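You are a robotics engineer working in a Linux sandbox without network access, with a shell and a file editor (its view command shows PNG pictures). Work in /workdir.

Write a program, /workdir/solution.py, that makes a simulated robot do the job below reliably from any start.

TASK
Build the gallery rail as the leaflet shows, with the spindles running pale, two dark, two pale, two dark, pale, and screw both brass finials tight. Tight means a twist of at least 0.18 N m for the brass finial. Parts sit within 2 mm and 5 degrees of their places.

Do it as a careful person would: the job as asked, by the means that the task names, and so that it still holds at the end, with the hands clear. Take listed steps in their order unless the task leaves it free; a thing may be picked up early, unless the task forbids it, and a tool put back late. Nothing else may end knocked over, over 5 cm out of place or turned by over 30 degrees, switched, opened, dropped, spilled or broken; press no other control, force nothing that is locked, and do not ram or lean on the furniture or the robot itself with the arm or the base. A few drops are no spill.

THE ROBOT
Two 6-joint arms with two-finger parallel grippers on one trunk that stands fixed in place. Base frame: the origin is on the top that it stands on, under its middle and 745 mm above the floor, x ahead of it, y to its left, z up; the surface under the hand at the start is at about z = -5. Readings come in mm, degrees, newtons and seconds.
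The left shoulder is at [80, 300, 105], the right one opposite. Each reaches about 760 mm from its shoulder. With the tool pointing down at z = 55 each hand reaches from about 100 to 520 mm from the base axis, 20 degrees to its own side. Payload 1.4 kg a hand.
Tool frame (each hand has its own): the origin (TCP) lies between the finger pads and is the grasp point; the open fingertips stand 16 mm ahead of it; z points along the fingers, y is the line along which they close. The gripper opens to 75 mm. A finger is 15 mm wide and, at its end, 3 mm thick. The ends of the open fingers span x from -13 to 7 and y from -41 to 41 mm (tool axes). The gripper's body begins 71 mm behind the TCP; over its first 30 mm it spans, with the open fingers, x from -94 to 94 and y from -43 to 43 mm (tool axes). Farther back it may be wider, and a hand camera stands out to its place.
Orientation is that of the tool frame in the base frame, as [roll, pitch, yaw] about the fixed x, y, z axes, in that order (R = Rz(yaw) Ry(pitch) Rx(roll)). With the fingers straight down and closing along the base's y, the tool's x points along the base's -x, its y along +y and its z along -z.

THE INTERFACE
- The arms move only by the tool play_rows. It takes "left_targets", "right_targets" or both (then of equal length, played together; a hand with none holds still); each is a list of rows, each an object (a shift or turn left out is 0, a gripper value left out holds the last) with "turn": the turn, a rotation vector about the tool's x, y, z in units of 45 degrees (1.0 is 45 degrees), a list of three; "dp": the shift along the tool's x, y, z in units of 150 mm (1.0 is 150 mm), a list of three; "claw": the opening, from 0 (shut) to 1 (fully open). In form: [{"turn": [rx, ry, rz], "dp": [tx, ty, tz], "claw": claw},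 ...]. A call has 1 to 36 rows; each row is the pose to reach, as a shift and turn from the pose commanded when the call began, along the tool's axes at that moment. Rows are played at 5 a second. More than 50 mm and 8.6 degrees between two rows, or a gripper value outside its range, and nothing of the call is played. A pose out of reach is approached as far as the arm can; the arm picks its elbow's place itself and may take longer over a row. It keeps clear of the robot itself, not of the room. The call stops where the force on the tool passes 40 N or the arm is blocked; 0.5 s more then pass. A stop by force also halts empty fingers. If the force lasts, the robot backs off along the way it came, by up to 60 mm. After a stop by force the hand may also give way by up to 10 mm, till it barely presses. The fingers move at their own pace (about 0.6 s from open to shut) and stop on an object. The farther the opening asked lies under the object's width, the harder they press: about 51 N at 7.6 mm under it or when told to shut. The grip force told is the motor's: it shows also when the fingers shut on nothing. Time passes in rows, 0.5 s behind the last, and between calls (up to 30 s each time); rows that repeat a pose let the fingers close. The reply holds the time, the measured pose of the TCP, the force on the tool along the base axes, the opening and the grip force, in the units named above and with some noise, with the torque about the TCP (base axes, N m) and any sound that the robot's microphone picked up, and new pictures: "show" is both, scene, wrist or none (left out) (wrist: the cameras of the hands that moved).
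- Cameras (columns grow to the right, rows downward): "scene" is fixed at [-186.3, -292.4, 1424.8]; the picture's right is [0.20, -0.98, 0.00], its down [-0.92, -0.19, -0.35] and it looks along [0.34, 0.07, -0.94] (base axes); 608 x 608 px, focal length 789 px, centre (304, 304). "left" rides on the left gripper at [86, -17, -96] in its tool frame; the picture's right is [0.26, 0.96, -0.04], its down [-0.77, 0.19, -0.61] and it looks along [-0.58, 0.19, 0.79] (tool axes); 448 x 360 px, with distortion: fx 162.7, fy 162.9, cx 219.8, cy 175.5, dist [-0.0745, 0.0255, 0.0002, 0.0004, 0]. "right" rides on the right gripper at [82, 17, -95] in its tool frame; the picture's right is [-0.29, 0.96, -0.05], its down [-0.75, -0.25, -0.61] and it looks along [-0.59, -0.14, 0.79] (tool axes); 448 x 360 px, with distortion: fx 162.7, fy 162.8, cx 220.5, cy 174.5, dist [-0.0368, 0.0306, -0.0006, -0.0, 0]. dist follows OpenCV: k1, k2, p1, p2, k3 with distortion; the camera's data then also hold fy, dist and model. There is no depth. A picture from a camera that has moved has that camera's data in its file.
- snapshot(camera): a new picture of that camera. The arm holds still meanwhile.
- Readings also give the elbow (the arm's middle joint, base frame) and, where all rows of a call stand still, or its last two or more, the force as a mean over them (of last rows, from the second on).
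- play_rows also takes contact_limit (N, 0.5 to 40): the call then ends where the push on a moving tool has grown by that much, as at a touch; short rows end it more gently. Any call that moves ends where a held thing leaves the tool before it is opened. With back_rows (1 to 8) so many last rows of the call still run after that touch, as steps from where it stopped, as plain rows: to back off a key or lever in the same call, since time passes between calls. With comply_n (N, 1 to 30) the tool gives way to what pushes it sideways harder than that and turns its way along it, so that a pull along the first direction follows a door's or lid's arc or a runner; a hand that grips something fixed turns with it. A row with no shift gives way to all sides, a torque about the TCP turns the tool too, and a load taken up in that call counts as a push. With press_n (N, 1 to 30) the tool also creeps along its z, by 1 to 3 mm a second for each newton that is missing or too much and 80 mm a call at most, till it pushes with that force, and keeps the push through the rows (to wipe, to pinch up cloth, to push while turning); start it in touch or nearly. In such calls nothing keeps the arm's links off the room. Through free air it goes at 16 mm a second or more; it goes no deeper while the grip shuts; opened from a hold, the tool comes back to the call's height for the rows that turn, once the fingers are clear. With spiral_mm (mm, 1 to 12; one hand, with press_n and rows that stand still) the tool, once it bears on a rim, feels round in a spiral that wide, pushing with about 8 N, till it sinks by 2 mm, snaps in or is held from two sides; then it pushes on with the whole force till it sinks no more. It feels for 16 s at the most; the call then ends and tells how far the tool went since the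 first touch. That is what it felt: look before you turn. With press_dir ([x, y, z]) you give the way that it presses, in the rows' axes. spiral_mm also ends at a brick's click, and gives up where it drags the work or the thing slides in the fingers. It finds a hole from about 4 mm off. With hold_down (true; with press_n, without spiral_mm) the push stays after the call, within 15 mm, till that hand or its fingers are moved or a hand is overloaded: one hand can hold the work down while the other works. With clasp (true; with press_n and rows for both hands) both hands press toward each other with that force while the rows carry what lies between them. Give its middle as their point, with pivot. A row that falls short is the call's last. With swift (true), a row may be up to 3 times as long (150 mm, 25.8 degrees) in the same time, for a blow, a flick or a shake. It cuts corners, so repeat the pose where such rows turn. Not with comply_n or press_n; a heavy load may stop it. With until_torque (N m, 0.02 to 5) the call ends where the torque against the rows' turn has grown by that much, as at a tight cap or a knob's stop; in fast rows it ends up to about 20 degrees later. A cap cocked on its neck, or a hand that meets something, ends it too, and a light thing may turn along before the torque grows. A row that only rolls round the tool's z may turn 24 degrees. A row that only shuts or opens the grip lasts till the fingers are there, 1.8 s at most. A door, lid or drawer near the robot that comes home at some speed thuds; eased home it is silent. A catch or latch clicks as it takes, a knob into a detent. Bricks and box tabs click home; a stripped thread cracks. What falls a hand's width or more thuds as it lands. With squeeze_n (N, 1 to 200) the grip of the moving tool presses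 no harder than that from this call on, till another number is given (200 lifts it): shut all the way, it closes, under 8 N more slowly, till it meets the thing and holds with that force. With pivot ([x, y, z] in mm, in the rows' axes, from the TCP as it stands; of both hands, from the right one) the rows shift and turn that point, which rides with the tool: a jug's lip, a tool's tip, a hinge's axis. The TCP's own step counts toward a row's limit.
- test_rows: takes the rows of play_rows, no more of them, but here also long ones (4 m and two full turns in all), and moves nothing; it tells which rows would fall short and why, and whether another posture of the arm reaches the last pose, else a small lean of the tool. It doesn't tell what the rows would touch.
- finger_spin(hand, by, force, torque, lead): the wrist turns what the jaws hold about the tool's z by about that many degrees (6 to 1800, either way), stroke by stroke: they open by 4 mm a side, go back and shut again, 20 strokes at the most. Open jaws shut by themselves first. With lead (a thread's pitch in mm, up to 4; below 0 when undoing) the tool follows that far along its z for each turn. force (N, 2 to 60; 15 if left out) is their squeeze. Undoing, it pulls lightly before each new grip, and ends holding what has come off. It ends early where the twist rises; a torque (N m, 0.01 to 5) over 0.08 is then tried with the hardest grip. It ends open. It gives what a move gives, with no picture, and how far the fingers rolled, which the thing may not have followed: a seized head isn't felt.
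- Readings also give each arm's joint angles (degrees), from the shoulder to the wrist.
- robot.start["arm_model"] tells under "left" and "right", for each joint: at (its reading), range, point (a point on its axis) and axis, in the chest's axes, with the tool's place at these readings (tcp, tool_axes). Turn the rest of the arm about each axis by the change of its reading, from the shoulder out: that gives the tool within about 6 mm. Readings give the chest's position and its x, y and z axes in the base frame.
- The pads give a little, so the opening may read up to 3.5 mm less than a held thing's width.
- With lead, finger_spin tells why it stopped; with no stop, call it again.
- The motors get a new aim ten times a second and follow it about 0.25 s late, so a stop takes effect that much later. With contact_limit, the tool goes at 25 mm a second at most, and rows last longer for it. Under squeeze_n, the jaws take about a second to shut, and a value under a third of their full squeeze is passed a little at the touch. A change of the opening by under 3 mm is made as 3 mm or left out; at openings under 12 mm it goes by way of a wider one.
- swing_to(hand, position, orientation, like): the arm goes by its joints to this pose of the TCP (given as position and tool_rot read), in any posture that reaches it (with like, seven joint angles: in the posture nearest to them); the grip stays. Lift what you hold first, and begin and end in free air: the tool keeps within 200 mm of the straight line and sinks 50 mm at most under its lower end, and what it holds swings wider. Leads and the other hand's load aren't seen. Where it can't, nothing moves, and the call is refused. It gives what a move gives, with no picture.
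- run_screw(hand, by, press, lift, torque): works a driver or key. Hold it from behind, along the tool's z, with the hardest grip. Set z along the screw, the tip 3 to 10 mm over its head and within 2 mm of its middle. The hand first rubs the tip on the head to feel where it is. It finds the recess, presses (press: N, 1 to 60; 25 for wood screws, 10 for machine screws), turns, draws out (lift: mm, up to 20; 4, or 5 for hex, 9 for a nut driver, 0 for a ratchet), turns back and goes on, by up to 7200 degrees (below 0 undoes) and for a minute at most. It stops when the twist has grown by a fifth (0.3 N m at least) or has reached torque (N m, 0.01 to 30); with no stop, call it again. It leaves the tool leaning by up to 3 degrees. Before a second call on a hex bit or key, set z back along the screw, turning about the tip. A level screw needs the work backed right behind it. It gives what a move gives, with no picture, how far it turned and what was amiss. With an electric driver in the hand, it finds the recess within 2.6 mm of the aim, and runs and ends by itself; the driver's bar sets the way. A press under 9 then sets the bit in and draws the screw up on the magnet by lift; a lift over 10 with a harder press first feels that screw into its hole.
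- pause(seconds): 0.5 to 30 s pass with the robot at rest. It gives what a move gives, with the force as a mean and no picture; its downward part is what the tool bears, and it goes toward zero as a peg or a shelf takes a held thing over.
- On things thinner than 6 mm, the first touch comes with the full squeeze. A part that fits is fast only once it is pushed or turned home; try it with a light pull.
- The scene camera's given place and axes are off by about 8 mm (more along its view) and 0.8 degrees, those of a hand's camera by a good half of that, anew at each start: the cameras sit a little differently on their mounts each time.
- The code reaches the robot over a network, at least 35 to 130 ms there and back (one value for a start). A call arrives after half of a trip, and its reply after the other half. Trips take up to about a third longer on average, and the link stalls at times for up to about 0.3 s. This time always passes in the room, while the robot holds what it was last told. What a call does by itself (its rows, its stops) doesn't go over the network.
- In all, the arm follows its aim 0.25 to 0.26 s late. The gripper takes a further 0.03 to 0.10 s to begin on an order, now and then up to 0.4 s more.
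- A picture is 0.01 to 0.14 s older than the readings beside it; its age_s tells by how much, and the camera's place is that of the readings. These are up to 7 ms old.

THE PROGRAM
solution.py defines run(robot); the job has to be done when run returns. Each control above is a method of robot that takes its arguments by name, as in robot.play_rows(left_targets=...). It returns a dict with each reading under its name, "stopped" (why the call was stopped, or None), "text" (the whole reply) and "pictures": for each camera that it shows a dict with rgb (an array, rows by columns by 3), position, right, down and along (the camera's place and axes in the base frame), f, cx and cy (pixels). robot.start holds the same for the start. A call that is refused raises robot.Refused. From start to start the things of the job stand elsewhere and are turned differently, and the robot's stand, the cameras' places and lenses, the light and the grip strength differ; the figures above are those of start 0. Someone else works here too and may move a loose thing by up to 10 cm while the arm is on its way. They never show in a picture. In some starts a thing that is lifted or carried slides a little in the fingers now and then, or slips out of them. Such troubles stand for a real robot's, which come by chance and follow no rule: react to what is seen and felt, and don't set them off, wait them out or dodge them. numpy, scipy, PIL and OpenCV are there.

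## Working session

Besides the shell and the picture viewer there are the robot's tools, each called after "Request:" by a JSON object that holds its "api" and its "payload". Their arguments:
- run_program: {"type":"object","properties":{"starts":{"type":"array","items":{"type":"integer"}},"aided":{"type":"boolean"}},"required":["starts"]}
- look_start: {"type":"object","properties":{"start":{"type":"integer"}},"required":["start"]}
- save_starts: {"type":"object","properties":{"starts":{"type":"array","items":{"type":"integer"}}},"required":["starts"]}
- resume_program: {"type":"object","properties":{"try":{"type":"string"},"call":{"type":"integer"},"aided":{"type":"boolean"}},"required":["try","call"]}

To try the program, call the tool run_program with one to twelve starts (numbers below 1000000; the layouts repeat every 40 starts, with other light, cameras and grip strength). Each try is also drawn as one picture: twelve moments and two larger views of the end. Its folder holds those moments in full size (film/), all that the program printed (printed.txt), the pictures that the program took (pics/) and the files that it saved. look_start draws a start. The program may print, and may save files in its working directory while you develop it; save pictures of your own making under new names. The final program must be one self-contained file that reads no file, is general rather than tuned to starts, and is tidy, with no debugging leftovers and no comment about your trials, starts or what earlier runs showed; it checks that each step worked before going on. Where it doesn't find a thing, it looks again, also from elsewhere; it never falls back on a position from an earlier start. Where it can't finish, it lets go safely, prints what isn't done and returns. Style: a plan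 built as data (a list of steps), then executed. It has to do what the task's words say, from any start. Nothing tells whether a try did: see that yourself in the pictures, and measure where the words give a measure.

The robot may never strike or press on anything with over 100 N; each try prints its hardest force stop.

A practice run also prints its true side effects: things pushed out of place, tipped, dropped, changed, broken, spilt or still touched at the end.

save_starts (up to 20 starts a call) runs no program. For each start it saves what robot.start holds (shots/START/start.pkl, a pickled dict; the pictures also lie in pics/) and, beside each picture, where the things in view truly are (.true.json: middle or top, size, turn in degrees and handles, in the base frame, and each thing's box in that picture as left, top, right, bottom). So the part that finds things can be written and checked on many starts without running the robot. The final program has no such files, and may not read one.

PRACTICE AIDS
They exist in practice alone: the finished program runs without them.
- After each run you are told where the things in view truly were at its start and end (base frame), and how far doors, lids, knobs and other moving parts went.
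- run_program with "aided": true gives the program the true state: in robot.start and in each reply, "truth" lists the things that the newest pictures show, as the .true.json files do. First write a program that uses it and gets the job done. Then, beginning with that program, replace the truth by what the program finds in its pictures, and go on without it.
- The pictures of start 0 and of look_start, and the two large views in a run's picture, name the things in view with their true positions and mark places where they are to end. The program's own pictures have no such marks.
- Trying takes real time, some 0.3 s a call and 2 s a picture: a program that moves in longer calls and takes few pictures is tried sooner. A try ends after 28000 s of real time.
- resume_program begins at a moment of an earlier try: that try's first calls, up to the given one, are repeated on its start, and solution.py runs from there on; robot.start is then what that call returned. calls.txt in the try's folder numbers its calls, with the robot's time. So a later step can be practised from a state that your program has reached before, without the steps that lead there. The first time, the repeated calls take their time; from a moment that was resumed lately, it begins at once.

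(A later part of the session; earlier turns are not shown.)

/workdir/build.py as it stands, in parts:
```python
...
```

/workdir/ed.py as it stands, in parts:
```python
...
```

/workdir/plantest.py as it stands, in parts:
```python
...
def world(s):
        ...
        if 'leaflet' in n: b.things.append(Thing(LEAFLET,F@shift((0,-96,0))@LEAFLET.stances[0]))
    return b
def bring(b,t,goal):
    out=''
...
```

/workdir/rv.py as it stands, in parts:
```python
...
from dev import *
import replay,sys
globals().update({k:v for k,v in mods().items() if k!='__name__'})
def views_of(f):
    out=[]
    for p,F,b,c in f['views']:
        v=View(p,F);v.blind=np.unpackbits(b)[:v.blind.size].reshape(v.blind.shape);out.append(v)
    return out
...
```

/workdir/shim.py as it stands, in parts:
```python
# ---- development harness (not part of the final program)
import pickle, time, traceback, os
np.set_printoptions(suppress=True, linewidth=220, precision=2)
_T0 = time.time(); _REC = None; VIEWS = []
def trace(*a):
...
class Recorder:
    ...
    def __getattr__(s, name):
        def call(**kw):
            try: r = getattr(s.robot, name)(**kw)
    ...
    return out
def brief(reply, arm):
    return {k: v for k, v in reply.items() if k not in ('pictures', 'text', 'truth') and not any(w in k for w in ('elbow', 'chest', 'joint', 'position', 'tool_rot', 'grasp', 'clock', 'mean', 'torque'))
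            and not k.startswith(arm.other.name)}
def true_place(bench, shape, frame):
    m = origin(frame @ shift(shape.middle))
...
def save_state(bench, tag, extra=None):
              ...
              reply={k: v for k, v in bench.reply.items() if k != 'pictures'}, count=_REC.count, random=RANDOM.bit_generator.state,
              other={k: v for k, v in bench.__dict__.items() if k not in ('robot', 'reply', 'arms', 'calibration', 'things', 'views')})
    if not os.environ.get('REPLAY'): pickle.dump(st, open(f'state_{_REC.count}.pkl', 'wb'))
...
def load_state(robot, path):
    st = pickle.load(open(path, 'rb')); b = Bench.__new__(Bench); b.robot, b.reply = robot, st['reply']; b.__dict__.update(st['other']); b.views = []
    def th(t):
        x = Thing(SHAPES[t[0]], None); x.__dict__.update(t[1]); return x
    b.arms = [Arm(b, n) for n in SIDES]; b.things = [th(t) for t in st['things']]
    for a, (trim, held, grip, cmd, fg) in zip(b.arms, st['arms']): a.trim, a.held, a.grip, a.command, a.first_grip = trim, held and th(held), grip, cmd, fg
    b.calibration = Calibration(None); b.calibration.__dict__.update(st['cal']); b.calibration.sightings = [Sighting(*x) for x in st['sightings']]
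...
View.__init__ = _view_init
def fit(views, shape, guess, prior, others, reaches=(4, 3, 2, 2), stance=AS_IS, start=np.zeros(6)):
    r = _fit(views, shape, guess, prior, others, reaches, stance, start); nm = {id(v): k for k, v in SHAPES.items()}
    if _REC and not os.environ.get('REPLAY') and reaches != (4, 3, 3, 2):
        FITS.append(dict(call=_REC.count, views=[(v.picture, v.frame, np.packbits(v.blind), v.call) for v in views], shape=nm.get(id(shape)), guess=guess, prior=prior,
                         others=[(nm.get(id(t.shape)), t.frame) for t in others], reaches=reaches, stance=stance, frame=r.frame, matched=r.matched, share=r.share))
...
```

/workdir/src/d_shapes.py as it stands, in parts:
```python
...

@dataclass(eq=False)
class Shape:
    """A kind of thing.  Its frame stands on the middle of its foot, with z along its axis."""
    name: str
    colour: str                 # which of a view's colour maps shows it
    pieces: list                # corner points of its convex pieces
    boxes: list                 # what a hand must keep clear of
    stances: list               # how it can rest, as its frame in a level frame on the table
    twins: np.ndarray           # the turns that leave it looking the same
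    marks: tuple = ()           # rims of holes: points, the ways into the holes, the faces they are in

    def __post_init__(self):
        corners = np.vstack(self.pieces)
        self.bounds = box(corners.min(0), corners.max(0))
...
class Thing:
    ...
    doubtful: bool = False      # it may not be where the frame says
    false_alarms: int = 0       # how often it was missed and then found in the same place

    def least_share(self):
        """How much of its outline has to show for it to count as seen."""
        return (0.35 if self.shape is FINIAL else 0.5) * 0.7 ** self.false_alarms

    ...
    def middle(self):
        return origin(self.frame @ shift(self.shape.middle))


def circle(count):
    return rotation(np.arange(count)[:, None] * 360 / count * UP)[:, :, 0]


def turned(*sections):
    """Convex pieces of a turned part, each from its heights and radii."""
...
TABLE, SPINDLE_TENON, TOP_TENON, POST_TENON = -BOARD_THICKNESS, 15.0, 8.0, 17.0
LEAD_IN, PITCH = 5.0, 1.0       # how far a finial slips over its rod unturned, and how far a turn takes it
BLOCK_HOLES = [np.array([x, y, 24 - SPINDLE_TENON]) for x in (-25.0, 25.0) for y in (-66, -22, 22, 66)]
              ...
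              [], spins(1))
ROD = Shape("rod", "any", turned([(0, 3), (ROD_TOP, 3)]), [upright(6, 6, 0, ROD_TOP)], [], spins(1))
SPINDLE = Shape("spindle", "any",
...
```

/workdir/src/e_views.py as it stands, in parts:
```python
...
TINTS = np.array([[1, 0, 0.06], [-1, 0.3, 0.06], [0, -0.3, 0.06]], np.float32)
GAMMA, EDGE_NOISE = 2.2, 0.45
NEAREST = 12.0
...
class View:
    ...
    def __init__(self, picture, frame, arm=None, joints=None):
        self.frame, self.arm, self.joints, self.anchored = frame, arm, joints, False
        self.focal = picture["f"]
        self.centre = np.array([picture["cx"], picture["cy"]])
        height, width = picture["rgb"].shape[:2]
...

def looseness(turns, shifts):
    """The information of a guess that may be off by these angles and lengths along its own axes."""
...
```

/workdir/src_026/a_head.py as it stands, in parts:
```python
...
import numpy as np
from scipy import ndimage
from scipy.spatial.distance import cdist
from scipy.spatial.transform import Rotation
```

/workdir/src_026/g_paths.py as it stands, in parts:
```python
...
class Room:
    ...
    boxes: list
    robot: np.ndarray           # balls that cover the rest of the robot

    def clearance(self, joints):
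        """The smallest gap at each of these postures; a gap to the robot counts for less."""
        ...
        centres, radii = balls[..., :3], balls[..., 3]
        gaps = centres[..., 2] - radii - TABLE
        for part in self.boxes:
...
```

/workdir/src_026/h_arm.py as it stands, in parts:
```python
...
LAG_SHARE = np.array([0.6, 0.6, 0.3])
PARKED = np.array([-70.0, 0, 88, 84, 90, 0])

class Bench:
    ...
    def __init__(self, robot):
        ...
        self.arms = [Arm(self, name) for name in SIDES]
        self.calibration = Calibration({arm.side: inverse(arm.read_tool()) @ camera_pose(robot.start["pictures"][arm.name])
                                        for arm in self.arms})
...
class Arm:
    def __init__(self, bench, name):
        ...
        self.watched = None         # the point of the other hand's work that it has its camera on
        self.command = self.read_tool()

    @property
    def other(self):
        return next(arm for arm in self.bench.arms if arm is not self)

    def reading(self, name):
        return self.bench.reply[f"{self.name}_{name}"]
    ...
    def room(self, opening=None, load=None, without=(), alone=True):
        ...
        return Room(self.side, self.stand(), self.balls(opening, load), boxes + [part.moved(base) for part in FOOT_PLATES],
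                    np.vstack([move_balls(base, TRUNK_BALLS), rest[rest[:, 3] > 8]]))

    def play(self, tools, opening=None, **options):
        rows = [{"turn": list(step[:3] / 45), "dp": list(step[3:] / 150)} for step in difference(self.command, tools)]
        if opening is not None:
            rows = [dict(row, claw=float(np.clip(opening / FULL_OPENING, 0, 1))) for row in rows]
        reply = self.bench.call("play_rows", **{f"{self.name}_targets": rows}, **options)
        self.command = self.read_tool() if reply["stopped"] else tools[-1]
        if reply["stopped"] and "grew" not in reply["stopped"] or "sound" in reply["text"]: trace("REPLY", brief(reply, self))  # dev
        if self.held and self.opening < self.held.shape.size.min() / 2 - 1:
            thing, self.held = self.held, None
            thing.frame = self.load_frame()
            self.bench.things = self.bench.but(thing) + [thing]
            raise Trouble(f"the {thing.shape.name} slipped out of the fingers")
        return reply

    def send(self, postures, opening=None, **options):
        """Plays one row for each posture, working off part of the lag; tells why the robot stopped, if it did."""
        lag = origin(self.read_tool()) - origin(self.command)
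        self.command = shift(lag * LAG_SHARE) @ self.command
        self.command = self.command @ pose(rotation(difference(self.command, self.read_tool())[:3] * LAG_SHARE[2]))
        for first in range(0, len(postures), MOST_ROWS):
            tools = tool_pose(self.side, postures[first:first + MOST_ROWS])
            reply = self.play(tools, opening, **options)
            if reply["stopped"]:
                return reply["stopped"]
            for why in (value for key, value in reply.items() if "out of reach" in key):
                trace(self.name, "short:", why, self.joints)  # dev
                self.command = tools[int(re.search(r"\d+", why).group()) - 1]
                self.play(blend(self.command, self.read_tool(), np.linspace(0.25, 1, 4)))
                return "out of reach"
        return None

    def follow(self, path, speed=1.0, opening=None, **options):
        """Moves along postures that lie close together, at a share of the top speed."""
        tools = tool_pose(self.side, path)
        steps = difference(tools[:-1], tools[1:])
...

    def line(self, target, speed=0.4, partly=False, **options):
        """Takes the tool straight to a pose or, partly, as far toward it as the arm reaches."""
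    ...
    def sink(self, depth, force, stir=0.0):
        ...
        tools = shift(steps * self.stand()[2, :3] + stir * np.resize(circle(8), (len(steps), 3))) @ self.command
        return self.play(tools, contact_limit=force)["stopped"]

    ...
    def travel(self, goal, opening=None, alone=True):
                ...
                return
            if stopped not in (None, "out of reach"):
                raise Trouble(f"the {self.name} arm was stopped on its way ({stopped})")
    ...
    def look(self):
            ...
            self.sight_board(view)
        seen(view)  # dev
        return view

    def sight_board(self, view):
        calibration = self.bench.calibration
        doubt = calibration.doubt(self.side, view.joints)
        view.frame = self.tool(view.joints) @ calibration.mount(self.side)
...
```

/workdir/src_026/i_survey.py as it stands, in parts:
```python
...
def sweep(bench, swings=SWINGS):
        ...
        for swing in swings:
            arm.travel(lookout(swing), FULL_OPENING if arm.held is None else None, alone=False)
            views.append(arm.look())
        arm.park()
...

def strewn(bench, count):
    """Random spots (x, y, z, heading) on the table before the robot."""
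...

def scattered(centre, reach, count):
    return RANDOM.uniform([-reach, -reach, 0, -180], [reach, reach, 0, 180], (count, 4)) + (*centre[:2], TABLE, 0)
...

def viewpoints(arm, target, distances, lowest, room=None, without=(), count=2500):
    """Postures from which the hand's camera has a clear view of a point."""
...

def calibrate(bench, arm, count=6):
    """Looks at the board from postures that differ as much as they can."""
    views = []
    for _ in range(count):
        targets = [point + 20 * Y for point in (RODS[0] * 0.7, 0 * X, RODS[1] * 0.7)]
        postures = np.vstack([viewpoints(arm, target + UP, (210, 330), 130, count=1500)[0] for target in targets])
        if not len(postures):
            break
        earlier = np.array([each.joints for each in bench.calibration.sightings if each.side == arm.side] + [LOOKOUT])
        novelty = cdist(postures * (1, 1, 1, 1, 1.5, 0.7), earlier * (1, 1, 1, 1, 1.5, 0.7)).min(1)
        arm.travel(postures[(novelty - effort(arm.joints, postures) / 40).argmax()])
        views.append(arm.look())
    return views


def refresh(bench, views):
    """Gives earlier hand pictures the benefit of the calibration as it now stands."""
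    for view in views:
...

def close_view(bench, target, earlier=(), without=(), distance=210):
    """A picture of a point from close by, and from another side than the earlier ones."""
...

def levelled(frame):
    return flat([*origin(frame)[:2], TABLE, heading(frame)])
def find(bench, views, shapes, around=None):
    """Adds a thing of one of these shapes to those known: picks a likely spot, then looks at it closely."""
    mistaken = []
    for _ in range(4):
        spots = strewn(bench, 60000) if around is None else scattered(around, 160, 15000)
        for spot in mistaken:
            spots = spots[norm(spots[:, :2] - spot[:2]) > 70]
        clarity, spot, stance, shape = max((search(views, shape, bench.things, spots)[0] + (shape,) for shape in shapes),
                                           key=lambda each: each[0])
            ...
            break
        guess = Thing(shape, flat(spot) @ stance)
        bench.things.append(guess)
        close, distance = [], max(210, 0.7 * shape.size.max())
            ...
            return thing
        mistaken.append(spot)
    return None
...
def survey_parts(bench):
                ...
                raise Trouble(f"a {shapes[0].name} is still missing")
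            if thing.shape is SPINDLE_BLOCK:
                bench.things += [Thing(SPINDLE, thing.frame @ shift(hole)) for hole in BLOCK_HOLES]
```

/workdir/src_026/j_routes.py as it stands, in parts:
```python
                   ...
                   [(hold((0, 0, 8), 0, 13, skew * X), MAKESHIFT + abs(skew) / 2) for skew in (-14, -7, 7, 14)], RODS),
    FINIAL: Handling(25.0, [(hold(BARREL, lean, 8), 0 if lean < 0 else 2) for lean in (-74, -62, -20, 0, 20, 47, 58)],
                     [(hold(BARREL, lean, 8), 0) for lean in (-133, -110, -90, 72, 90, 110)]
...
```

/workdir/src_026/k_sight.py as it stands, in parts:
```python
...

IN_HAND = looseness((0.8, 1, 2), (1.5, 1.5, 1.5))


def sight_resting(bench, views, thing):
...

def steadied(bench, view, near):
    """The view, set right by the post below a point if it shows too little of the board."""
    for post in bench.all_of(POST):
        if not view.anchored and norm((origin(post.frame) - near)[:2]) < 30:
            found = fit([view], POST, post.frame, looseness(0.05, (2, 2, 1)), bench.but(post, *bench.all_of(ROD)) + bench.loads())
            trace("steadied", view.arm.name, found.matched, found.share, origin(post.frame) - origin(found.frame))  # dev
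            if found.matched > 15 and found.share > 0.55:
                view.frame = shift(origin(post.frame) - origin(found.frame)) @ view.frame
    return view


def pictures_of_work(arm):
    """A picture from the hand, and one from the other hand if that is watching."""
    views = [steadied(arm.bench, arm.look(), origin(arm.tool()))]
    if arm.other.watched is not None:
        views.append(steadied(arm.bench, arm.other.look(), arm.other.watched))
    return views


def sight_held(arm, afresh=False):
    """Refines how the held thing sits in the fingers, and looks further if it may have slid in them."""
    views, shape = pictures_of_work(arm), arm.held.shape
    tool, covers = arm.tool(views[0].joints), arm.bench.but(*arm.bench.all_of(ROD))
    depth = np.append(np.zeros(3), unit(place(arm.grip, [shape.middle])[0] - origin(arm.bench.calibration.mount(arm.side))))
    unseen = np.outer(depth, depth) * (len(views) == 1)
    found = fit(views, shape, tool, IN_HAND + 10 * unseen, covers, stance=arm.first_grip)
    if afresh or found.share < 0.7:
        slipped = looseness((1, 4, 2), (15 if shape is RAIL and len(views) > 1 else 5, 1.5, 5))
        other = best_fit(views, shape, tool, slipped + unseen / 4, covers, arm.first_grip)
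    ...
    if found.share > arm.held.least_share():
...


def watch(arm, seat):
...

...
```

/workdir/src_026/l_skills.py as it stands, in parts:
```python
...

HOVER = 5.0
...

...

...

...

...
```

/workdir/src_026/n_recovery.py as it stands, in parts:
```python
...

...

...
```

View /workdir/v/a.png

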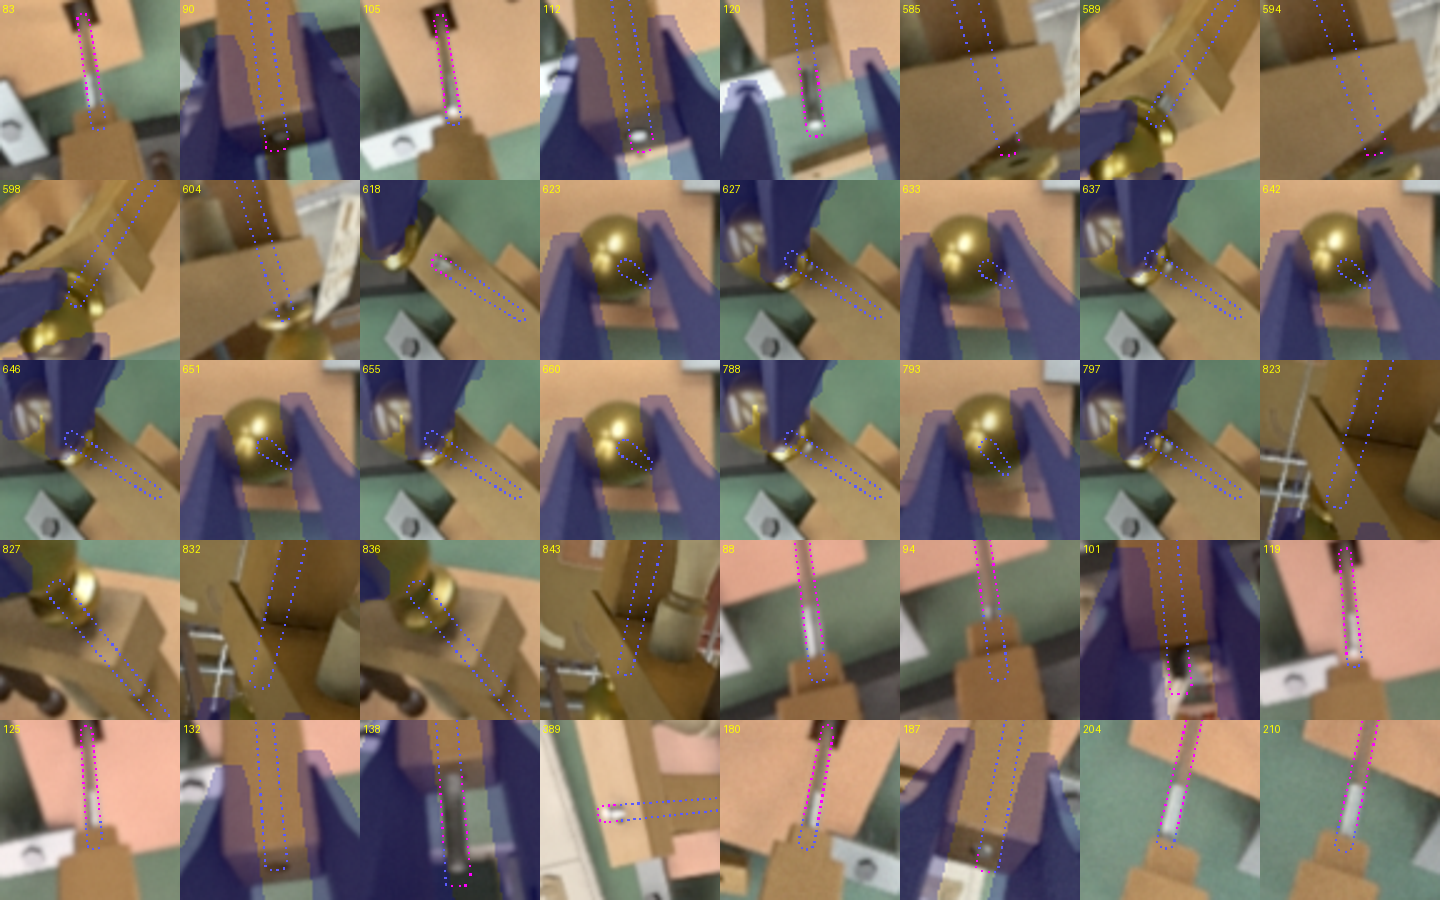

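```bash
cd /workdir && python - <<'E'
from ed import sub
sub('d','''        return (0.35 if self.shape is FINIAL else 0.5) * 0.7 ** self.false_alarms''','''        return (0.62 if self.shape is FINIAL else 0.5) * 0.75 ** self.false_alarms''',
'''    false_alarms: int = 0 ''','''    misfits: int = 0            # how often it did not go all the way into a seat
    false_alarms: int = 0 ''',
'''turned([(0, 3), (ROD_TOP, 3)])''','''turned([(0, 2.9), (ROD_TOP, 2.9)])''',
'''        return origin(self.frame @ shift(self.shape.middle))
''','''        return origin(self.frame @ shift(self.shape.middle))

    def probes(self):
        return place(self.frame, self.shape.inside)

    def contents(self):
        return [Thing(SPINDLE, self.frame @ shift(hole)) for hole in BLOCK_HOLES if self.shape is SPINDLE_BLOCK]
''','''LEAD_IN, PITCH''','''PARTS_TOP = TABLE + 92          # no loose part stands higher
LEAD_IN, PITCH''')
sub('e','''GAMMA, EDGE_NOISE = 2.2, 0.45''','''GAMMA, EDGE_NOISE, EDGE_BIAS = 2.2, 0.45, 0.25''',
'''        self.focal = picture["f"]
''','''        self.slack = 0.01           # by how many pixels it may disagree with other views
        self.focal = picture["f"]
''',
('''@dataclass
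class Fit:''','''def looseness'''),'''@dataclass
class Fit:
    frame: np.ndarray
    information: np.ndarray     # what the pictures alone tell about a step of the frame
    in_sight: int               # how many points of the outline should show
    matched: int                # how many of them lie on an edge

    @property
    def share(self):
        return self.matched / max(self.in_sight, 1)


''',
('''def fit(views''',None),'''def steadfast(way):
    """The information that a guess is right along this direction."""
    step = np.append(np.zeros(3), unit(way))
    return 10 * np.outer(step, step)


def compare(view, shape, frame, stance, others, reach, skew):
    """How far the clear edges are off the outline, how steps and the view's skew move it, and its points in sight."""
    points, normals = view.outline(shape, frame @ stance)
    if shape.marks and reach <= 3:
        points, normals = map(np.vstack, zip((points, normals), view.rims(shape, frame @ stance)))
    visible = ~view.hidden(place(frame @ stance, points), others)
    if not visible.any():
        return np.zeros(0), np.zeros((0, 6)), np.zeros((0, 3)), 0
    points, normals = place(stance, points[visible]), normals[visible]
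    moved = view.project(place(nudged(frame, np.vstack([np.zeros(6), np.eye(6) * 0.01])), points))
    offsets, clear = view.edges(shape, moved[0] + skew[:2] + skew[2] * normals, normals, reach)
    slopes = ((moved[1:] - moved[0]) * normals).sum(-1).T / 0.01
    return offsets[clear], slopes[clear], np.column_stack([normals, np.ones(len(points))])[clear], len(points)


def fit(views, shape, guess, prior, others, reaches=(4, 3, 2, 2), stance=AS_IS, start=np.zeros(6)):
    """The frame near the guess in which the shape, standing in that stance, lies on the views' edges.

    Each view has a skew of its own: a shift within its slack, and a widening of all outlines.
    """
    frame, skews = nudged(guess, start), np.zeros((len(views), 3))
    prior = block_diag(prior, *(np.diag(np.array([view.slack, view.slack, EDGE_BIAS]) ** -2) for view in views))
    for reach in reaches:
        misses, slopes, skewing, counts = zip(*(compare(view, shape, frame, stance, others, reach, skew)
                                                for view, skew in zip(views, skews)))
        rows, misses = np.hstack([np.vstack(slopes), block_diag(*skewing)]), np.concatenate(misses)
        step, pull = np.zeros(len(prior)), prior @ np.append(difference(frame, guess), -skews)
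        for scale in (reach, reach / 2, reach / 4, reach / 4):
            weights = 1 / (1 + ((misses - rows @ step) / scale) ** 2) / (EDGE_NOISE * reach / 2) ** 2
            covariance = np.linalg.inv(rows.T * weights @ rows + prior)
            step = covariance @ (rows.T * weights @ misses + pull)
        frame, skews = nudged(frame, step[:6]), skews + step[6:].reshape(-1, 3)
        skews[:, 2] = np.clip(skews[:, 2], -2 * EDGE_BIAS, 2 * EDGE_BIAS)
    matched = int((np.abs(misses - rows @ step) < 1).sum())
    return Fit(frame, np.linalg.inv(covariance[:6, :6]) - prior[:6, :6], sum(counts), matched)


def best_fit(views, shape, guess, prior, others, stance=AS_IS, starts=20):
    """The best of several fits that start all over the guess's leeway, and then all along its widest axis."""
    def merit(result):
        step = difference(guess, result.frame)
        return result.matched * (3 - 1 / max(result.share, 0.1)) - step @ prior @ step

    def best_step(steps):
        fits = (fit(views, shape, guess, prior, others, (4, 3, 3, 2), stance, step) for step in steps)
        return difference(guess, max(fits, key=merit).frame)

    spread = np.linalg.inv(prior)
    step = best_step(RANDOM.multivariate_normal(np.zeros(6), spread, starts) * np.linspace(0, 1.4, starts)[:, None])
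    widest = 3 + np.diag(spread)[3:].argmax()
    count = int(0.7 * np.sqrt(spread[widest, widest]))
    step = best_step(step + 4 * np.arange(-count, count + 1)[:, None] * np.eye(6)[widest])
    return fit(views, shape, guess, prior, others, (3, 2, 2), stance, step)
''')
sub('a','from scipy import ndimage\n','from scipy import ndimage\nfrom scipy.linalg import block_diag\n','import re\n','')
sub('g','''    robot: np.ndarray           # balls that cover the rest of the robot
''','''    robot: np.ndarray           # balls that cover the rest of the robot
    floor: float
''','radii - TABLE','radii - self.floor')
sub('h',('''        self.calibration = Calibration({''','''    def call('''),'''        self.calibration = Calibration({arm.side: arm.field.frame for arm in self.arms})
        self.things, self.views, self.scene = [], [], None
        self.board_found = False
        self.floor = PARTS_TOP      # how low the arms may go; the table, once the parts are known

''',
'''        self.command = self.read_tool()

    @property
    def other''','''        self.command = self.read_tool()
        picture = bench.robot.start["pictures"][name]
        self.field = View(picture, inverse(self.command) @ camera_pose(picture))    # what its camera takes in well
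        self.field.blind = ndimage.maximum_filter(self.field.blind, 41) | self.field.mask(hand_outlines(FULL_OPENING), margin=10)

    @property
    def other''',
'''np.vstack([move_balls(base, TRUNK_BALLS), rest[rest[:, 3] > 8]]))''','''np.vstack([move_balls(base, TRUNK_BALLS), rest[rest[:, 3] > 8]]), self.bench.floor)''',
('''    def play(self''','''    def line('''),'''    def play(self, tools, opening=None, **options):
        """Plays one row for each pose; tells why the robot stopped early, if it did."""
        rows = [{"turn": list(step[:3] / 45), "dp": list(step[3:] / 150)} for step in difference(self.command, tools)]
        if opening is not None:
            rows = [dict(row, claw=float(np.clip(opening / FULL_OPENING, 0, 1))) for row in rows]
        self.command = self.read_tool()
        reply = self.bench.call("play_rows", **{f"{self.name}_targets": rows}, **options)
        stopped = reply["stopped"] or (OUT_OF_REACH if OUT_OF_REACH in reply["text"] else None)
        self.command = self.read_tool() if stopped else tools[-1]
        report(reply, self)  # dev
        if self.held and self.opening < self.held.shape.size.min() / 2 - 1:
            thing, self.held = self.held, None
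            thing.frame = self.load_frame()
            self.bench.things = self.bench.but(thing) + [thing]
            raise Trouble(f"the {thing.shape.name} slipped out of the fingers")
        return stopped

    def follow(self, path, speed=1.0, opening=None, **options):
        """Moves along postures that lie close together, at a share of the top speed, working off part of the lag."""
        lag = origin(self.read_tool()) - origin(self.command)
        self.command = shift(lag * LAG_SHARE) @ self.command
        self.command = self.command @ pose(rotation(difference(self.command, self.read_tool())[:3] * LAG_SHARE[2]))
        tools = np.concatenate([[self.command], tool_pose(self.side, path)])
        steps = difference(tools[:-1], tools[1:])
        clock = np.maximum(norm(steps[:, :3]) / ROW_TURN, norm(steps[:, 3:]) / ROW_SHIFT)
        clock = np.cumsum(np.append(clock[0] * speed, clock[1:] / speed))
        ticks = np.linspace(0, clock[-1], int(clock[-1]) + 2)[1:]
        tools = tool_pose(self.side, np.column_stack([np.interp(ticks, clock, column) for column in path.T]))
        for first in range(0, len(tools), MOST_ROWS):
            if stopped := self.play(tools[first:first + MOST_ROWS], opening, **options):
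                return stopped
        return None

''',
'''        return self.play(tools, contact_limit=force)["stopped"]''','''        return self.play(tools, contact_limit=force)''',
'''(None, "out of reach")''','''(None, OUT_OF_REACH)''',
'''PARKED = np''','''OUT_OF_REACH = "out of reach"
PARKED = np''')
sub('i','''FULL_OPENING if arm.held is None else None, alone=False)
            views''','''FULL_OPENING)
            views''',
'''    seen(view)  # dev
    return view


def strewn''','''    seen(view)  # dev
    bench.scene = view
    return view


def strewn''',
('''def strewn''','''def scattered'''),'''def on_table(bench, spots):
    """Those of the spots that lie within the table's edges, as the scene camera shows them."""
    table = ndimage.grey_opening(bench.scene.colour_map("any", bench.things) <= 0, 9)
    return spots[bench.scene.look_up(ndimage.grey_closing(table, 75), bench.scene.project(spots[:, :3]))]


def strewn(bench, count):
    """Random spots (x, y, z, heading) on the table before the robot."""
    spots = RANDOM.uniform([*WORK_AREA[0], 0, -180], [*WORK_AREA[1], 0, 180], (count, 4))
    spots[:, :2], spots[:, 2] = place(bench.base(), spots[:, :3])[:, :2], TABLE
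    return on_table(bench, spots)


''',
('''def viewpoints''','''def calibrate'''),'''def viewpoints(arm, room, target, distances, lean=22, count=2500):
    """Free postures in which the hand's camera faces a point; with the tool's poses and the camera's places."""
    leans = RANDOM.normal(size=(count, 3)) * (lean, lean, 0)
    tools = pose(rotation(leans)) @ turn(UP, RANDOM.uniform(-180, 180, count)) @ TOOL_DOWN
    rays = unit(RANDOM.uniform([-0.55, -0.7, 1], [0.55, -0.2, 1], (count, 3))) * RANDOM.uniform(*distances, (count, 1))
    tools = shift(target - origin(tools @ arm.field.frame @ shift(rays))) @ tools
    postures, eyes = arm.posture(tools), origin(tools @ arm.field.frame)
    good = in_range(postures, 4) & (angle_between(eyes - target, UP) < 35 + lean)
    good &= np.cumsum(good) <= 600
    if good.any():
        good[good] = room.clearance(arm.true(postures[good])) > 1.5 * TRAVEL_GAP
    return postures[good], tools[good], eyes[good]


def share_in_sight(arm, tools, points, things, balls):
    """How many of the points the hand's camera shows at each tool pose, past its fingers, the things and the balls."""
    eyes = origin(tools @ arm.field.frame)[:, None]
    shown = ~arm.field.hidden(place(inverse(tools), points), [])
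    for part in (part for thing in things for part in thing.boxes()):
        shown &= part.entry(eyes, points - eyes, margin=1) > 0.98
    centres = balls[:, :3] - eyes
    along = unit(points - eyes) @ np.swapaxes(centres, 1, 2)
    nearest = np.clip(along, 0, 0.96 * norm(points - eyes)[..., None])
    return (shown & (norm(centres)[:, None] ** 2 + nearest * (nearest - 2 * along) > (balls[:, 3] + 4) ** 2).all(-1)).mean(-1)


def board_in_sight(arm, tools, balls):
    return share_in_sight(arm, tools, BOARD_TOP.inside[::3], arm.bench.but(*arm.bench.all_of(BOARD)), balls)


''',
('''def calibrate''','''def refresh'''),'''def calibrate(bench, arm, count=6):
    """Looks at the board from postures that differ as much as they can."""
    views, room = [], arm.room(FULL_OPENING)
    for _ in range(count):
        choices = [viewpoints(arm, room, point + 20 * Y, (210, 340), count=1500) for point in (RODS[0] * 0.7, 0 * X, RODS[1] * 0.7)]
        postures, tools, _ = map(np.concatenate, zip(*choices))
        if not len(postures):
            break
        earlier = np.array([each.joints for each in bench.calibration.sightings if each.side == arm.side] + [LOOKOUT])
        novelty = cdist(postures * (1, 1, 1, 1, 1.5, 0.7), earlier * (1, 1, 1, 1, 1.5, 0.7)).min(1)
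        novelty *= np.minimum(board_in_sight(arm, tools, room.robot), 0.5) / 0.5
        arm.travel(postures[(novelty - effort(arm.joints, postures) / 40).argmax()])
        views.append(arm.look())
    return views


''',
('''def close_view''','''def levelled'''),'''def close_view(bench, things, earlier):
    """A picture of things from close by, from another side than the earlier ones, and with the board if it can be."""
    points = np.vstack([thing.probes() for thing in things])
    points, options = points[RANDOM.permutation(len(points))[:50]], []
    target = (points.min(0) + points.max(0)) / 2
    covers, nearest = bench.but(*things, *bench.near(target)), 160 + 0.6 * norm(points - target).max()
    for arm, distances in itertools.product(bench.arms, ((nearest, nearest + 80), (nearest + 80, nearest + 230))):
        room = replace(arm.room(FULL_OPENING), floor=PARTS_TOP)
        postures, tools, eyes = viewpoints(arm, room, target, distances)
        novelty = np.min([angle_between(eyes - target, view.eye - target) for view in earlier] + [np.full(len(eyes), 50)], 0)
        merit = 150 * share_in_sight(arm, tools, points, covers, room.robot) + 30 * board_in_sight(arm, tools, room.robot)
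        merit += novelty - norm(eyes - target) / 5 - effort(arm.joints, postures) / 40 - effort(arm.other.joints, PARKED) / 40
        options += [(value, arm, posture) for value, posture in zip(merit, postures)]
    if not options:
        raise Trouble("no hand gets a view of that spot")
    _, arm, posture = max(options, key=lambda option: option[0])
    arm.travel(posture, FULL_OPENING)
    return arm.look()


def recognise(views, shapes, centre, reach, others):
    """The thing of one of these shapes whose outline two of the views show best near a point, if any."""
    found = []
    for shape in shapes:
        for clarity, spot, stance in search(views, shape, others, scattered(centre, reach, 3000 + 100 * reach)):
            if clarity < 0.3 * len(views):
                continue
            standing, covers = abs(stance[2, 2]) > 0.5, others + Thing(shape, flat(spot)).contents()
            swings = ((0, 30, 60) if shape is POST else (0,)) if standing else range(0, 360, 30 if shape is FINIAL else 180)
            for swing in swings:
                fits = [fit([view], shape, flat(spot + (0, 0, 0, swing)), RESTING, covers, (6, 4, 3, 2, 2), stance) for view in views]
                fits = sorted(fits, key=lambda each: -each.share * min(each.matched, 40))[:2]
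                apart = norm(origin(fits[0].frame) - origin(fits[1].frame))
                merit = np.mean([each.share * min(each.matched / 12, 1) for each in fits]) + clarity / len(views) / 2 - apart / 100
                found.append((merit, Thing(shape, levelled(fits[0].frame) @ stance)))
                trace("   ?", shape.name, round(stance[2, 2]), swing, clarity, [(f.matched, f.share) for f in fits], apart, merit)  # dev
    return max(found, key=lambda each: each[0], default=(0, None))


def examine(bench, guess, shapes, views):
    """What close pictures, which are added to the views, show at the place of a guess."""
    close = []
    for enough in (np.inf, 1.05, 0.95, 0.85):
        with bench.imagined(added=[guess]):
            close.append(close_view(bench, [guess], close))
        views.append(close[-1])
        if len(close) > 1:
            merit, thing = recognise(close, shapes, guess.middle(), 40, bench.things)
            if merit > enough:
                return thing
            if merit < 0.4 + 0.08 * len(close):
                break
    return None


''',
('''        spots = strewn(bench, 60000) if around''','''        clarity, spot, stance, shape'''),'''        spots = strewn(bench, 100000) if around is None else on_table(bench, scattered(around, 160, 15000))
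        for spot in mistaken:
            spots = spots[norm(spots[:, :2] - spot[:2]) > 70]
        if not len(spots):
            break
''',
('''        guess = Thing(shape, flat(spot) @ stance)
        bench.things.append(guess)''','''        mistaken.append'''),'''        with suppress(Trouble):
            if thing := examine(bench, Thing(shape, flat(spot) @ stance), shapes, views):
                trace("found", thing.shape.name, place(bench.calibration.board(), [thing.middle()])[0], thing.frame[2, 2], true_place(bench, thing.shape, thing.frame))  # dev
                return thing
''',
'''    """Adds a thing of one of these shapes to those known: picks a likely spot, then looks at it closely."""''','''    """A thing of one of these shapes that is not yet known: picks a likely spot, then looks at it closely."""''',
('''            if thing.shape is SPINDLE_BLOCK:''',None),'''            bench.things += [thing] + thing.contents()
    bench.floor = TABLE
''')
sub('n','''    bench.things.remove(found)
''','',
'''        views.append(close_view(bench, thing.middle(), views, bench.near(thing.middle()) + [thing], max(230, 0.7 * thing.shape.size.max())))''','''        views.append(close_view(bench, [thing], views))''')
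sub('k',('''def steadied''','''def paleness'''),'''def steadied(bench, view, near):
    """The view, set right across its line of sight by the rod and the post near a point."""
    spot, spread = shift(near), 0.5 if view.anchored else 2.0
    frame, prior = spot, looseness(0.02, spread) + steadfast(near - view.eye)
    for thing in bench.all_of(POST) + bench.all_of(ROD):
        if norm((origin(thing.frame) - near)[:2]) < 30 and not thing.doubtful:
            covers = bench.but(thing, *bench.all_of(ROD, BOARD)) + bench.loads()
            found = fit([view], thing.shape, frame, prior, covers + [Thing(BOARD, shift(-2 * UP))], stance=inverse(spot) @ thing.frame)
            trace("steadied", view.arm.name, view.anchored, thing.shape.name, found.matched, found.share, origin(found.frame) - near)  # dev
            if found.matched > 7 and found.share > 0.6:
                frame, prior, spread = found.frame, prior + found.information, 0.5
    view.frame, view.slack = spot @ inverse(frame) @ view.frame, spread * view.focal / norm(near - view.eye)
    return view


def pictures_of_work(arm):
    """A picture from the hand, and one from the other hand if that is watching."""
    views = [steadied(arm.bench, arm.look(), origin(arm.load_frame() if arm.held else arm.tool()))]
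    if arm.other.watched is None:
        views[0].slack = 0.01
    else:
        views.append(steadied(arm.bench, arm.other.look(), arm.other.watched))
    return views


def sight_held(arm, afresh=False):
    """Refines how the held thing sits in the fingers, and looks further if it may have slid in them."""
    views, shape = pictures_of_work(arm), arm.held.shape
    tool, covers = arm.tool(views[0].joints), arm.bench.but(*arm.bench.all_of(ROD))
    unseen = steadfast(place(arm.grip, [shape.middle])[0] - arm.field.eye) * (len(views) == 1)
    found = fit(views, shape, tool, IN_HAND + unseen, covers, stance=arm.first_grip)
    if found.in_sight > 10 and (afresh or found.share < 0.7):
        slipped = looseness((2, 10 if shape is FINIAL else 4, 2.5), (15 if shape is RAIL and len(views) > 1 else 5, 1.5, 5))
        other = best_fit(views, shape, tool, slipped + unseen / 40, covers, arm.first_grip)
        trace("   afresh", found.matched, found.share, "->", other.matched, other.share, difference(tool, other.frame))  # dev
        if other.share > max(HELD_SHARE, found.share + (-0.04 if afresh and len(views) > 1 else 0.15)):
            arm.first_grip, found = inverse(tool) @ other.frame @ arm.first_grip, replace(other, frame=tool)
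    if found.share > HELD_SHARE:
        arm.grip = inverse(tool) @ found.frame @ arm.first_grip
    trace("in hand", [int(view.anchored) for view in views], found.matched, found.share, difference(tool, found.frame), true_place(arm.bench, shape, arm.load_frame()))  # dev
    return found.share > HELD_SHARE or found.in_sight <= 10


def watch(arm, seat, mouth):
    """Has the other hand watch the held thing go to its seat, from a side that tells most and is new."""
    bench, watcher, shape = arm.bench, arm.other, arm.held.shape
    hovering, tool = shift((mouth + HOVER) * UP) @ seat, seat @ inverse(arm.grip)
    stations = np.array([hovering @ inverse(arm.grip), tool, tool @ shift(-STAND_OFF * UP)])
    bodies = arm_balls(arm.side, arm.stand(), arm.true(arm.posture(stations)), arm.balls())
    room, choices = watcher.room(FULL_OPENING, alone=False), []
    room.robot = np.vstack([room.robot, bodies[bodies[..., 3] > 8]])
    balls = np.vstack([bodies[0], move_balls(bench.base(), TRUNK_BALLS)])
    own_eye, last_eye = origin(stations[0] @ arm.field.frame), origin(watcher.tool() @ watcher.field.frame)
    for tip, distances in itertools.product(place(hovering, HANDLING[shape].tips), ((150, 240), (240, 420))):
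        postures, tools, eyes = viewpoints(watcher, room, tip - mouth / 4 * UP, distances, 40, 8000)
        probes = place(hovering, shape.inside)
        probes = np.vstack([probes[np.argsort(norm(probes - tip))[:30]], np.linspace(tip, tip - (mouth + 2) * 0.7 * UP, 10)])
        merit = share_in_sight(watcher, tools, probes, bench.but(*bench.all_of(ROD)), balls) ** 2 / norm(eyes - tip)
        merit *= 0.1 + np.minimum(board_in_sight(watcher, tools, balls), 0.4)
        merit *= norm(np.cross(unit(eyes - tip), X if shape is RAIL else unit(own_eye - tip))) ** 2 * (1.5 - unit(eyes - tip)[:, 2])
        if watcher.watched is not None:
            merit *= np.minimum(angle_between(eyes - tip, last_eye - tip), 40)
        choices += [(value, posture, tip) for value, posture in zip(merit, postures) if value > 0]
    for _, posture, tip in sorted(choices, key=lambda choice: -choice[0])[:40:13]:
        with suppress(Trouble):
            watcher.travel(posture, FULL_OPENING, alone=False)
            watcher.watched = tip
            trace("watch", len(choices), origin(watcher.tool() @ watcher.field.frame) - tip, own_eye - tip)  # dev
            return


''',
'''views.append(close_view(bench, np.mean([each.middle() for each in spindles], 0), views, spindles, 230))''','''views.append(close_view(bench, spindles, views))''',
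'''IN_HAND = looseness((0.8, 1, 2), (1.5, 1.5, 1.5))
''','''IN_HAND = looseness((0.8, 1, 2), (1.5, 1.5, 1.5))
HELD_SHARE, HOVER = 0.45, 5.0
''')
sub('l','''HOVER = 5.0
''','','''        tool = thing.frame @ grip
        if arm.line''','''        tool, views[-1].slack = thing.frame @ grip, 2.0
        if arm.line''',
('''def enter(''','''def put('''),'''def size_up(arm, seat, site, watched):
    """Holds the thing over its seat and sees how it sits in the fingers, if need be with the other hand's help."""
    arm.line(shift(site.rise * UP) @ seat @ inverse(arm.grip), 0.25)
    if watched or not sight_held(arm, afresh=True):
        watch(arm, seat, site.mouths[0])
        if not sight_held(arm, afresh=True):
            raise Trouble(f"the {arm.held.shape.name} does not show in the fingers as it should")
    posture = arm.posture(seat @ inverse(arm.grip))
    if not in_range(posture, -6) or arm.room().clearance(arm.true(posture[None])) < -6:
        raise Trouble(f"the {arm.held.shape.name} has slid too far in the fingers")


def enter(arm, seat, site):
    """Gets the held thing started in its hole or on its rod, by pecking at the spot."""
    shape, mouth = arm.held.shape, site.mouths[0]
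    for number, offset in enumerate(PECKS):
        size_up(arm, seat, site, number in (2, 5, 9) or number == 0 and shape is not SPINDLE)
        aim(arm, shift(offset + (mouth + HOVER) * UP) @ seat, 6 if shape is RAIL else 4)
        arm.sink(above(arm, seat) - mouth + min(16, 2.2 * mouth), 9)
        shows = sight_held(arm)
        trace("PECK", number, above(arm, seat) - mouth, arm.reading("contact_force"))  # dev
        if shows and above(arm, seat) < mouth - min(8, mouth / 2):
            return
        arm.relax()
    raise Trouble(f"the {shape.name} does not find its way in")


def press_home(arm, seat):
    """Takes a thing that has entered down to its seat, stirring it if it catches, and harder if it has stuck before."""
    if above(arm, seat) > 40:
        arm.line(shift(24 * UP) @ seat @ inverse(arm.grip), 0.1, contact_limit=12)
        aim(arm, shift(22 * UP) @ seat, 3)
    for force, stir in ((12, 0), (12, 3), (26, 4))[:2 + arm.held.misfits]:
        arm.sink(above(arm, seat) + 1.3 * force - 4, force, stir)
        shows = sight_held(arm)
        trace("PRESS", force, above(arm, seat), arm.reading("contact_force"))  # dev
        if above(arm, seat) < 3 or not shows:
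            return
        arm.relax()


''',
'''        if thing.shape in (RAIL, FINIAL) or not sight_held(arm, afresh=True):
            watch(arm, seat)
        enter(arm, seat, site.mouths[0])
''','''        enter(arm, seat, site)
''','''    if not stays:
''','''    if not stays:
        thing.misfits += 1
''')
sub('shim.py',('def brief(','def true_place'),'''def report(reply, arm):
    for l in reply['text'].splitlines():
        if not re.match(r'(left|right)_|clock|chest|truth|taken', l) and not any(w in l for w in ('joints allow', 'as was asked', 'torque grew')): trace('REPLY', l[:200])
''','import pickle, time','import re, types, pickle, time',
'''b.robot, b.reply = robot, st['reply']; b.__dict__.update(st['other']); b.views = []''','''b.robot, b.reply = types.SimpleNamespace(start=st['start']), st['start']; b.__dict__.update(st['other']); b.views = []''',
'''b.things = [th(t) for t in st['things']]
''','''b.things = [th(t) for t in st['things']]; b.robot, b.reply = robot, st['reply']
    global _START
    _START = st['start']; b.scene = View(*st['scene'][:2]); b.scene.blind = st['scene'][2]
''','''other={k: v for k, v in bench.__dict__.items() if k not in ('robot',''','''start=_START or _REC.start, scene=bench.scene and (bench.scene.picture, bench.scene.frame, bench.scene.blind),
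              other={k: v for k, v in bench.__dict__.items() if k not in ('scene', 'robot',''','_REC = None; VIEWS','_REC = _START = None; VIEWS',
'''np.packbits(v.blind), v.call)''','''np.packbits(v.blind), v.call, v.slack)''')
sub('rv.py','for p,F,b,c in','for p,F,b,c,*s in','out.append(v)','out.append(v);v.slack=(s+[.01])[0]')
E
python build.py && python lint.py; python fin5.py | awk 'NR<8||NR>22'
```

```text
2261 lines
unused {'leaning_cost', 'load_state'}
unused methods set()
583 0.45 -> 31 0.62 [22.2 -1.1 10.2] [ 0.   4.1 -2.2] own 13 0.48 [19.4 -1.9 12.4] foot [-174.     0.4  103.5]
586 0.61 -> 33 0.63 [24.3 -1.   8.8] [ 0.   3.6 -0. ] own 19 0.63 [18.6 -1.6 14. ] foot [-174.3   -1.3   87.1]
589 0.65 -> 32 0.7 [22. -0. 11.] [-0.   0.7 -1.3] own 14 0.45 [18.7 -1.1 14.6] foot [-178.8   -0.5   88. ]
592 0.55 -> 27 0.59 [20.7  1.5 12.9] [-0.1 -2.6  0.4] own 16 0.59 [18.4 -0.5 14.5] foot [-180.    -0.7   87.7]
595 0.55 -> 30 0.61 [21.7 -0.1 11.4] [-0.   0.6 -0.7] own 15 0.52 [19.1 -1.2 13.7] foot [-180.3    0.7   91.6]
598 0.68 -> 23 0.77 [21.4 -0.3 12.2] [ 0.  -0.9 -1.7] own 11 0.73 [22.9 -1.4  8.7] foot [-181.8    0.5   82.5]
601 0.53 -> 23 0.77 [21.8 -0.2 11.6] [ 0.   0.  -1.4] own 11 0.79 [21.2 -1.4 10.8] foot [-181.5    0.4   82.5]
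788 0.72 -> 40 0.91 [-16.4  -0.5  25. ] [0.1 1.6 0. ] own 25 1.0 [-16.6  -0.5  25. ] foot [179.6  -0.9  87.5]
791 0.7 -> 40 0.91 [-16.4  -0.6  25.4] [0.1 2.  0. ] own 27 1.0 [-16.7  -0.8  25.5] foot [180.7  -0.4  87.5]
794 0.77 -> 39 0.89 [-15.8  -0.4  25.2] [-0.1  3.4 -0.1] own 24 0.96 [-16.   -0.5  25.1] foot [183.5   1.7  87.9]
797 0.78 -> 38 0.9 [-16.4  -0.2  25.9] [-0.3  3.1 -0.8] own 26 1.0 [-16.1  -0.2  25. ] foot [183.5   4.8  83.4]
821 0.44 -> 63 0.86 [22.9 -3.2 12.7] [ 0.  18.2 -0.6] own 31 0.84 [19.5 -1.5 19.7] foot [171.9  -5.9  95.5]
824 0.43 -> 36 0.78 [25.2 -2.1 11.6] [ 0.   5.1 -4.3] own 9 1.0 [23.4  0.2 14.6] foot [180.9   0.   81.8]
827 0.31 -> 36 0.71 [23.5 -2.9 14. ] [ 0.   5.2 -3.4] own 9 1.0 [22.2 -1.3 15.8] foot [182.9  -0.3  83.9]
830 0.51 -> 42 0.74 [25.8 -2.4 14.4] [-0.3 -0.7 -3.9] own 15 1.0 [22.6 -1.6 15.2] foot [181.6  -0.7  82.4]
833 0.61 -> 39 0.72 [26.  -4.  14.5] [-0.1 -0.   0.3] own 7 0.64 [21.8 -3.9 15.9] foot [181.6  -0.8  82.4]
836 0.68 -> 39 0.81 [24.1 -3.6 14.6] [-0.2  0.1  0.6] own 8 0.67 [21.5 -3.6 15.9] foot [182.1  -1.1  82.8]
839 0.53 -> 39 0.85 [22.7 -3.7 15. ] [-0.2  1.   0.2] own 8 0.73 [20.9 -3.6 16.8] foot [183.   -1.6  83.5]
844 0.68 -> 86 0.91 [ 2.4 -0.4 -0.1] [ 0.1 -0.9  0.4] own 20 0.83 [2.4 0.1 1.1] foot [182.3  -1.   82.9]
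```

```bash
cd /workdir && python - <<'E'
from ed import sub
sub('j','0 if lean < 0 else 2) for lean in (-74','1 if lean < -30 else 0) for lean in (-74')
sub('plantest.py',"    return b\n","    b.floor=TABLE;p=st['pictures']['scene'];b.scene=View(p,b.base()@camera_pose(p));b.blank_robot(b.scene)\n    return b\n")
E
python build.py; cat > t11.py <<'E'
from plantest import *
ims=[]
for s in (21,14,2,0,9,31,17,38):
    b=world(s);known=b.things;b.things=b.all_of(BOARD,CLAMPS,ROD);sp=strewn(b,20000);im=b.scene.rgb.clip(0,255).copy()
    p=b.scene.project(sp[:,:3]).astype(int);p=p[((p>=0)&(p<608)).all(1)];im[p[:,1],p[:,0]]=(255,0,255);ims.append(zoom(im,(0,0,608,608),.6))
sheet(ims,4)
for s in range(40):
    b=world(s);known=b.things;b.things=b.all_of(BOARD,CLAMPS,ROD)
    bad=[t.shape.name for t in known if not len(on_table(b,np.array([[*t.middle()[:2],TABLE,0]])))]
    if bad: print(s,bad,end=' ')
E
python t11.py; timeout 300 python replay.py 026_start0 2>&1 | grep -v "t board" | tail -12 | cut -c1-200
```

```text
2261 lines
0 ['leaflet'] 2 ['leaflet'] 3 ['leaflet'] 6 ['leaflet'] 9 ['leaflet'] 10 ['rail'] 11 ['leaflet'] 14 ['leaflet'] 15 ['leaflet'] 17 ['leaflet'] 19 ['leaflet'] 20 ['leaflet'] 21 ['leaflet'] 22 ['leaflet'] 23 ['leaflet'] 24 ['leaflet'] 25 ['leaflet'] 26 ['leaflet'] 27 ['leaflet'] 28 ['leaflet'] 29 ['leaflet'] 30 ['leaflet'] 31 ['leaflet'] 32 ['leaflet'] 33 ['leaflet'] 34 ['leaflet'] 35 ['leaflet'] 38 ['leaflet'] [1 2s] right fell short [ 70.46  26.68 -14.4   -1.99  -0.32   0.46]
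DIVERGED 2 snapshot play_rows
[1 2s] real 0 cpu 1
```

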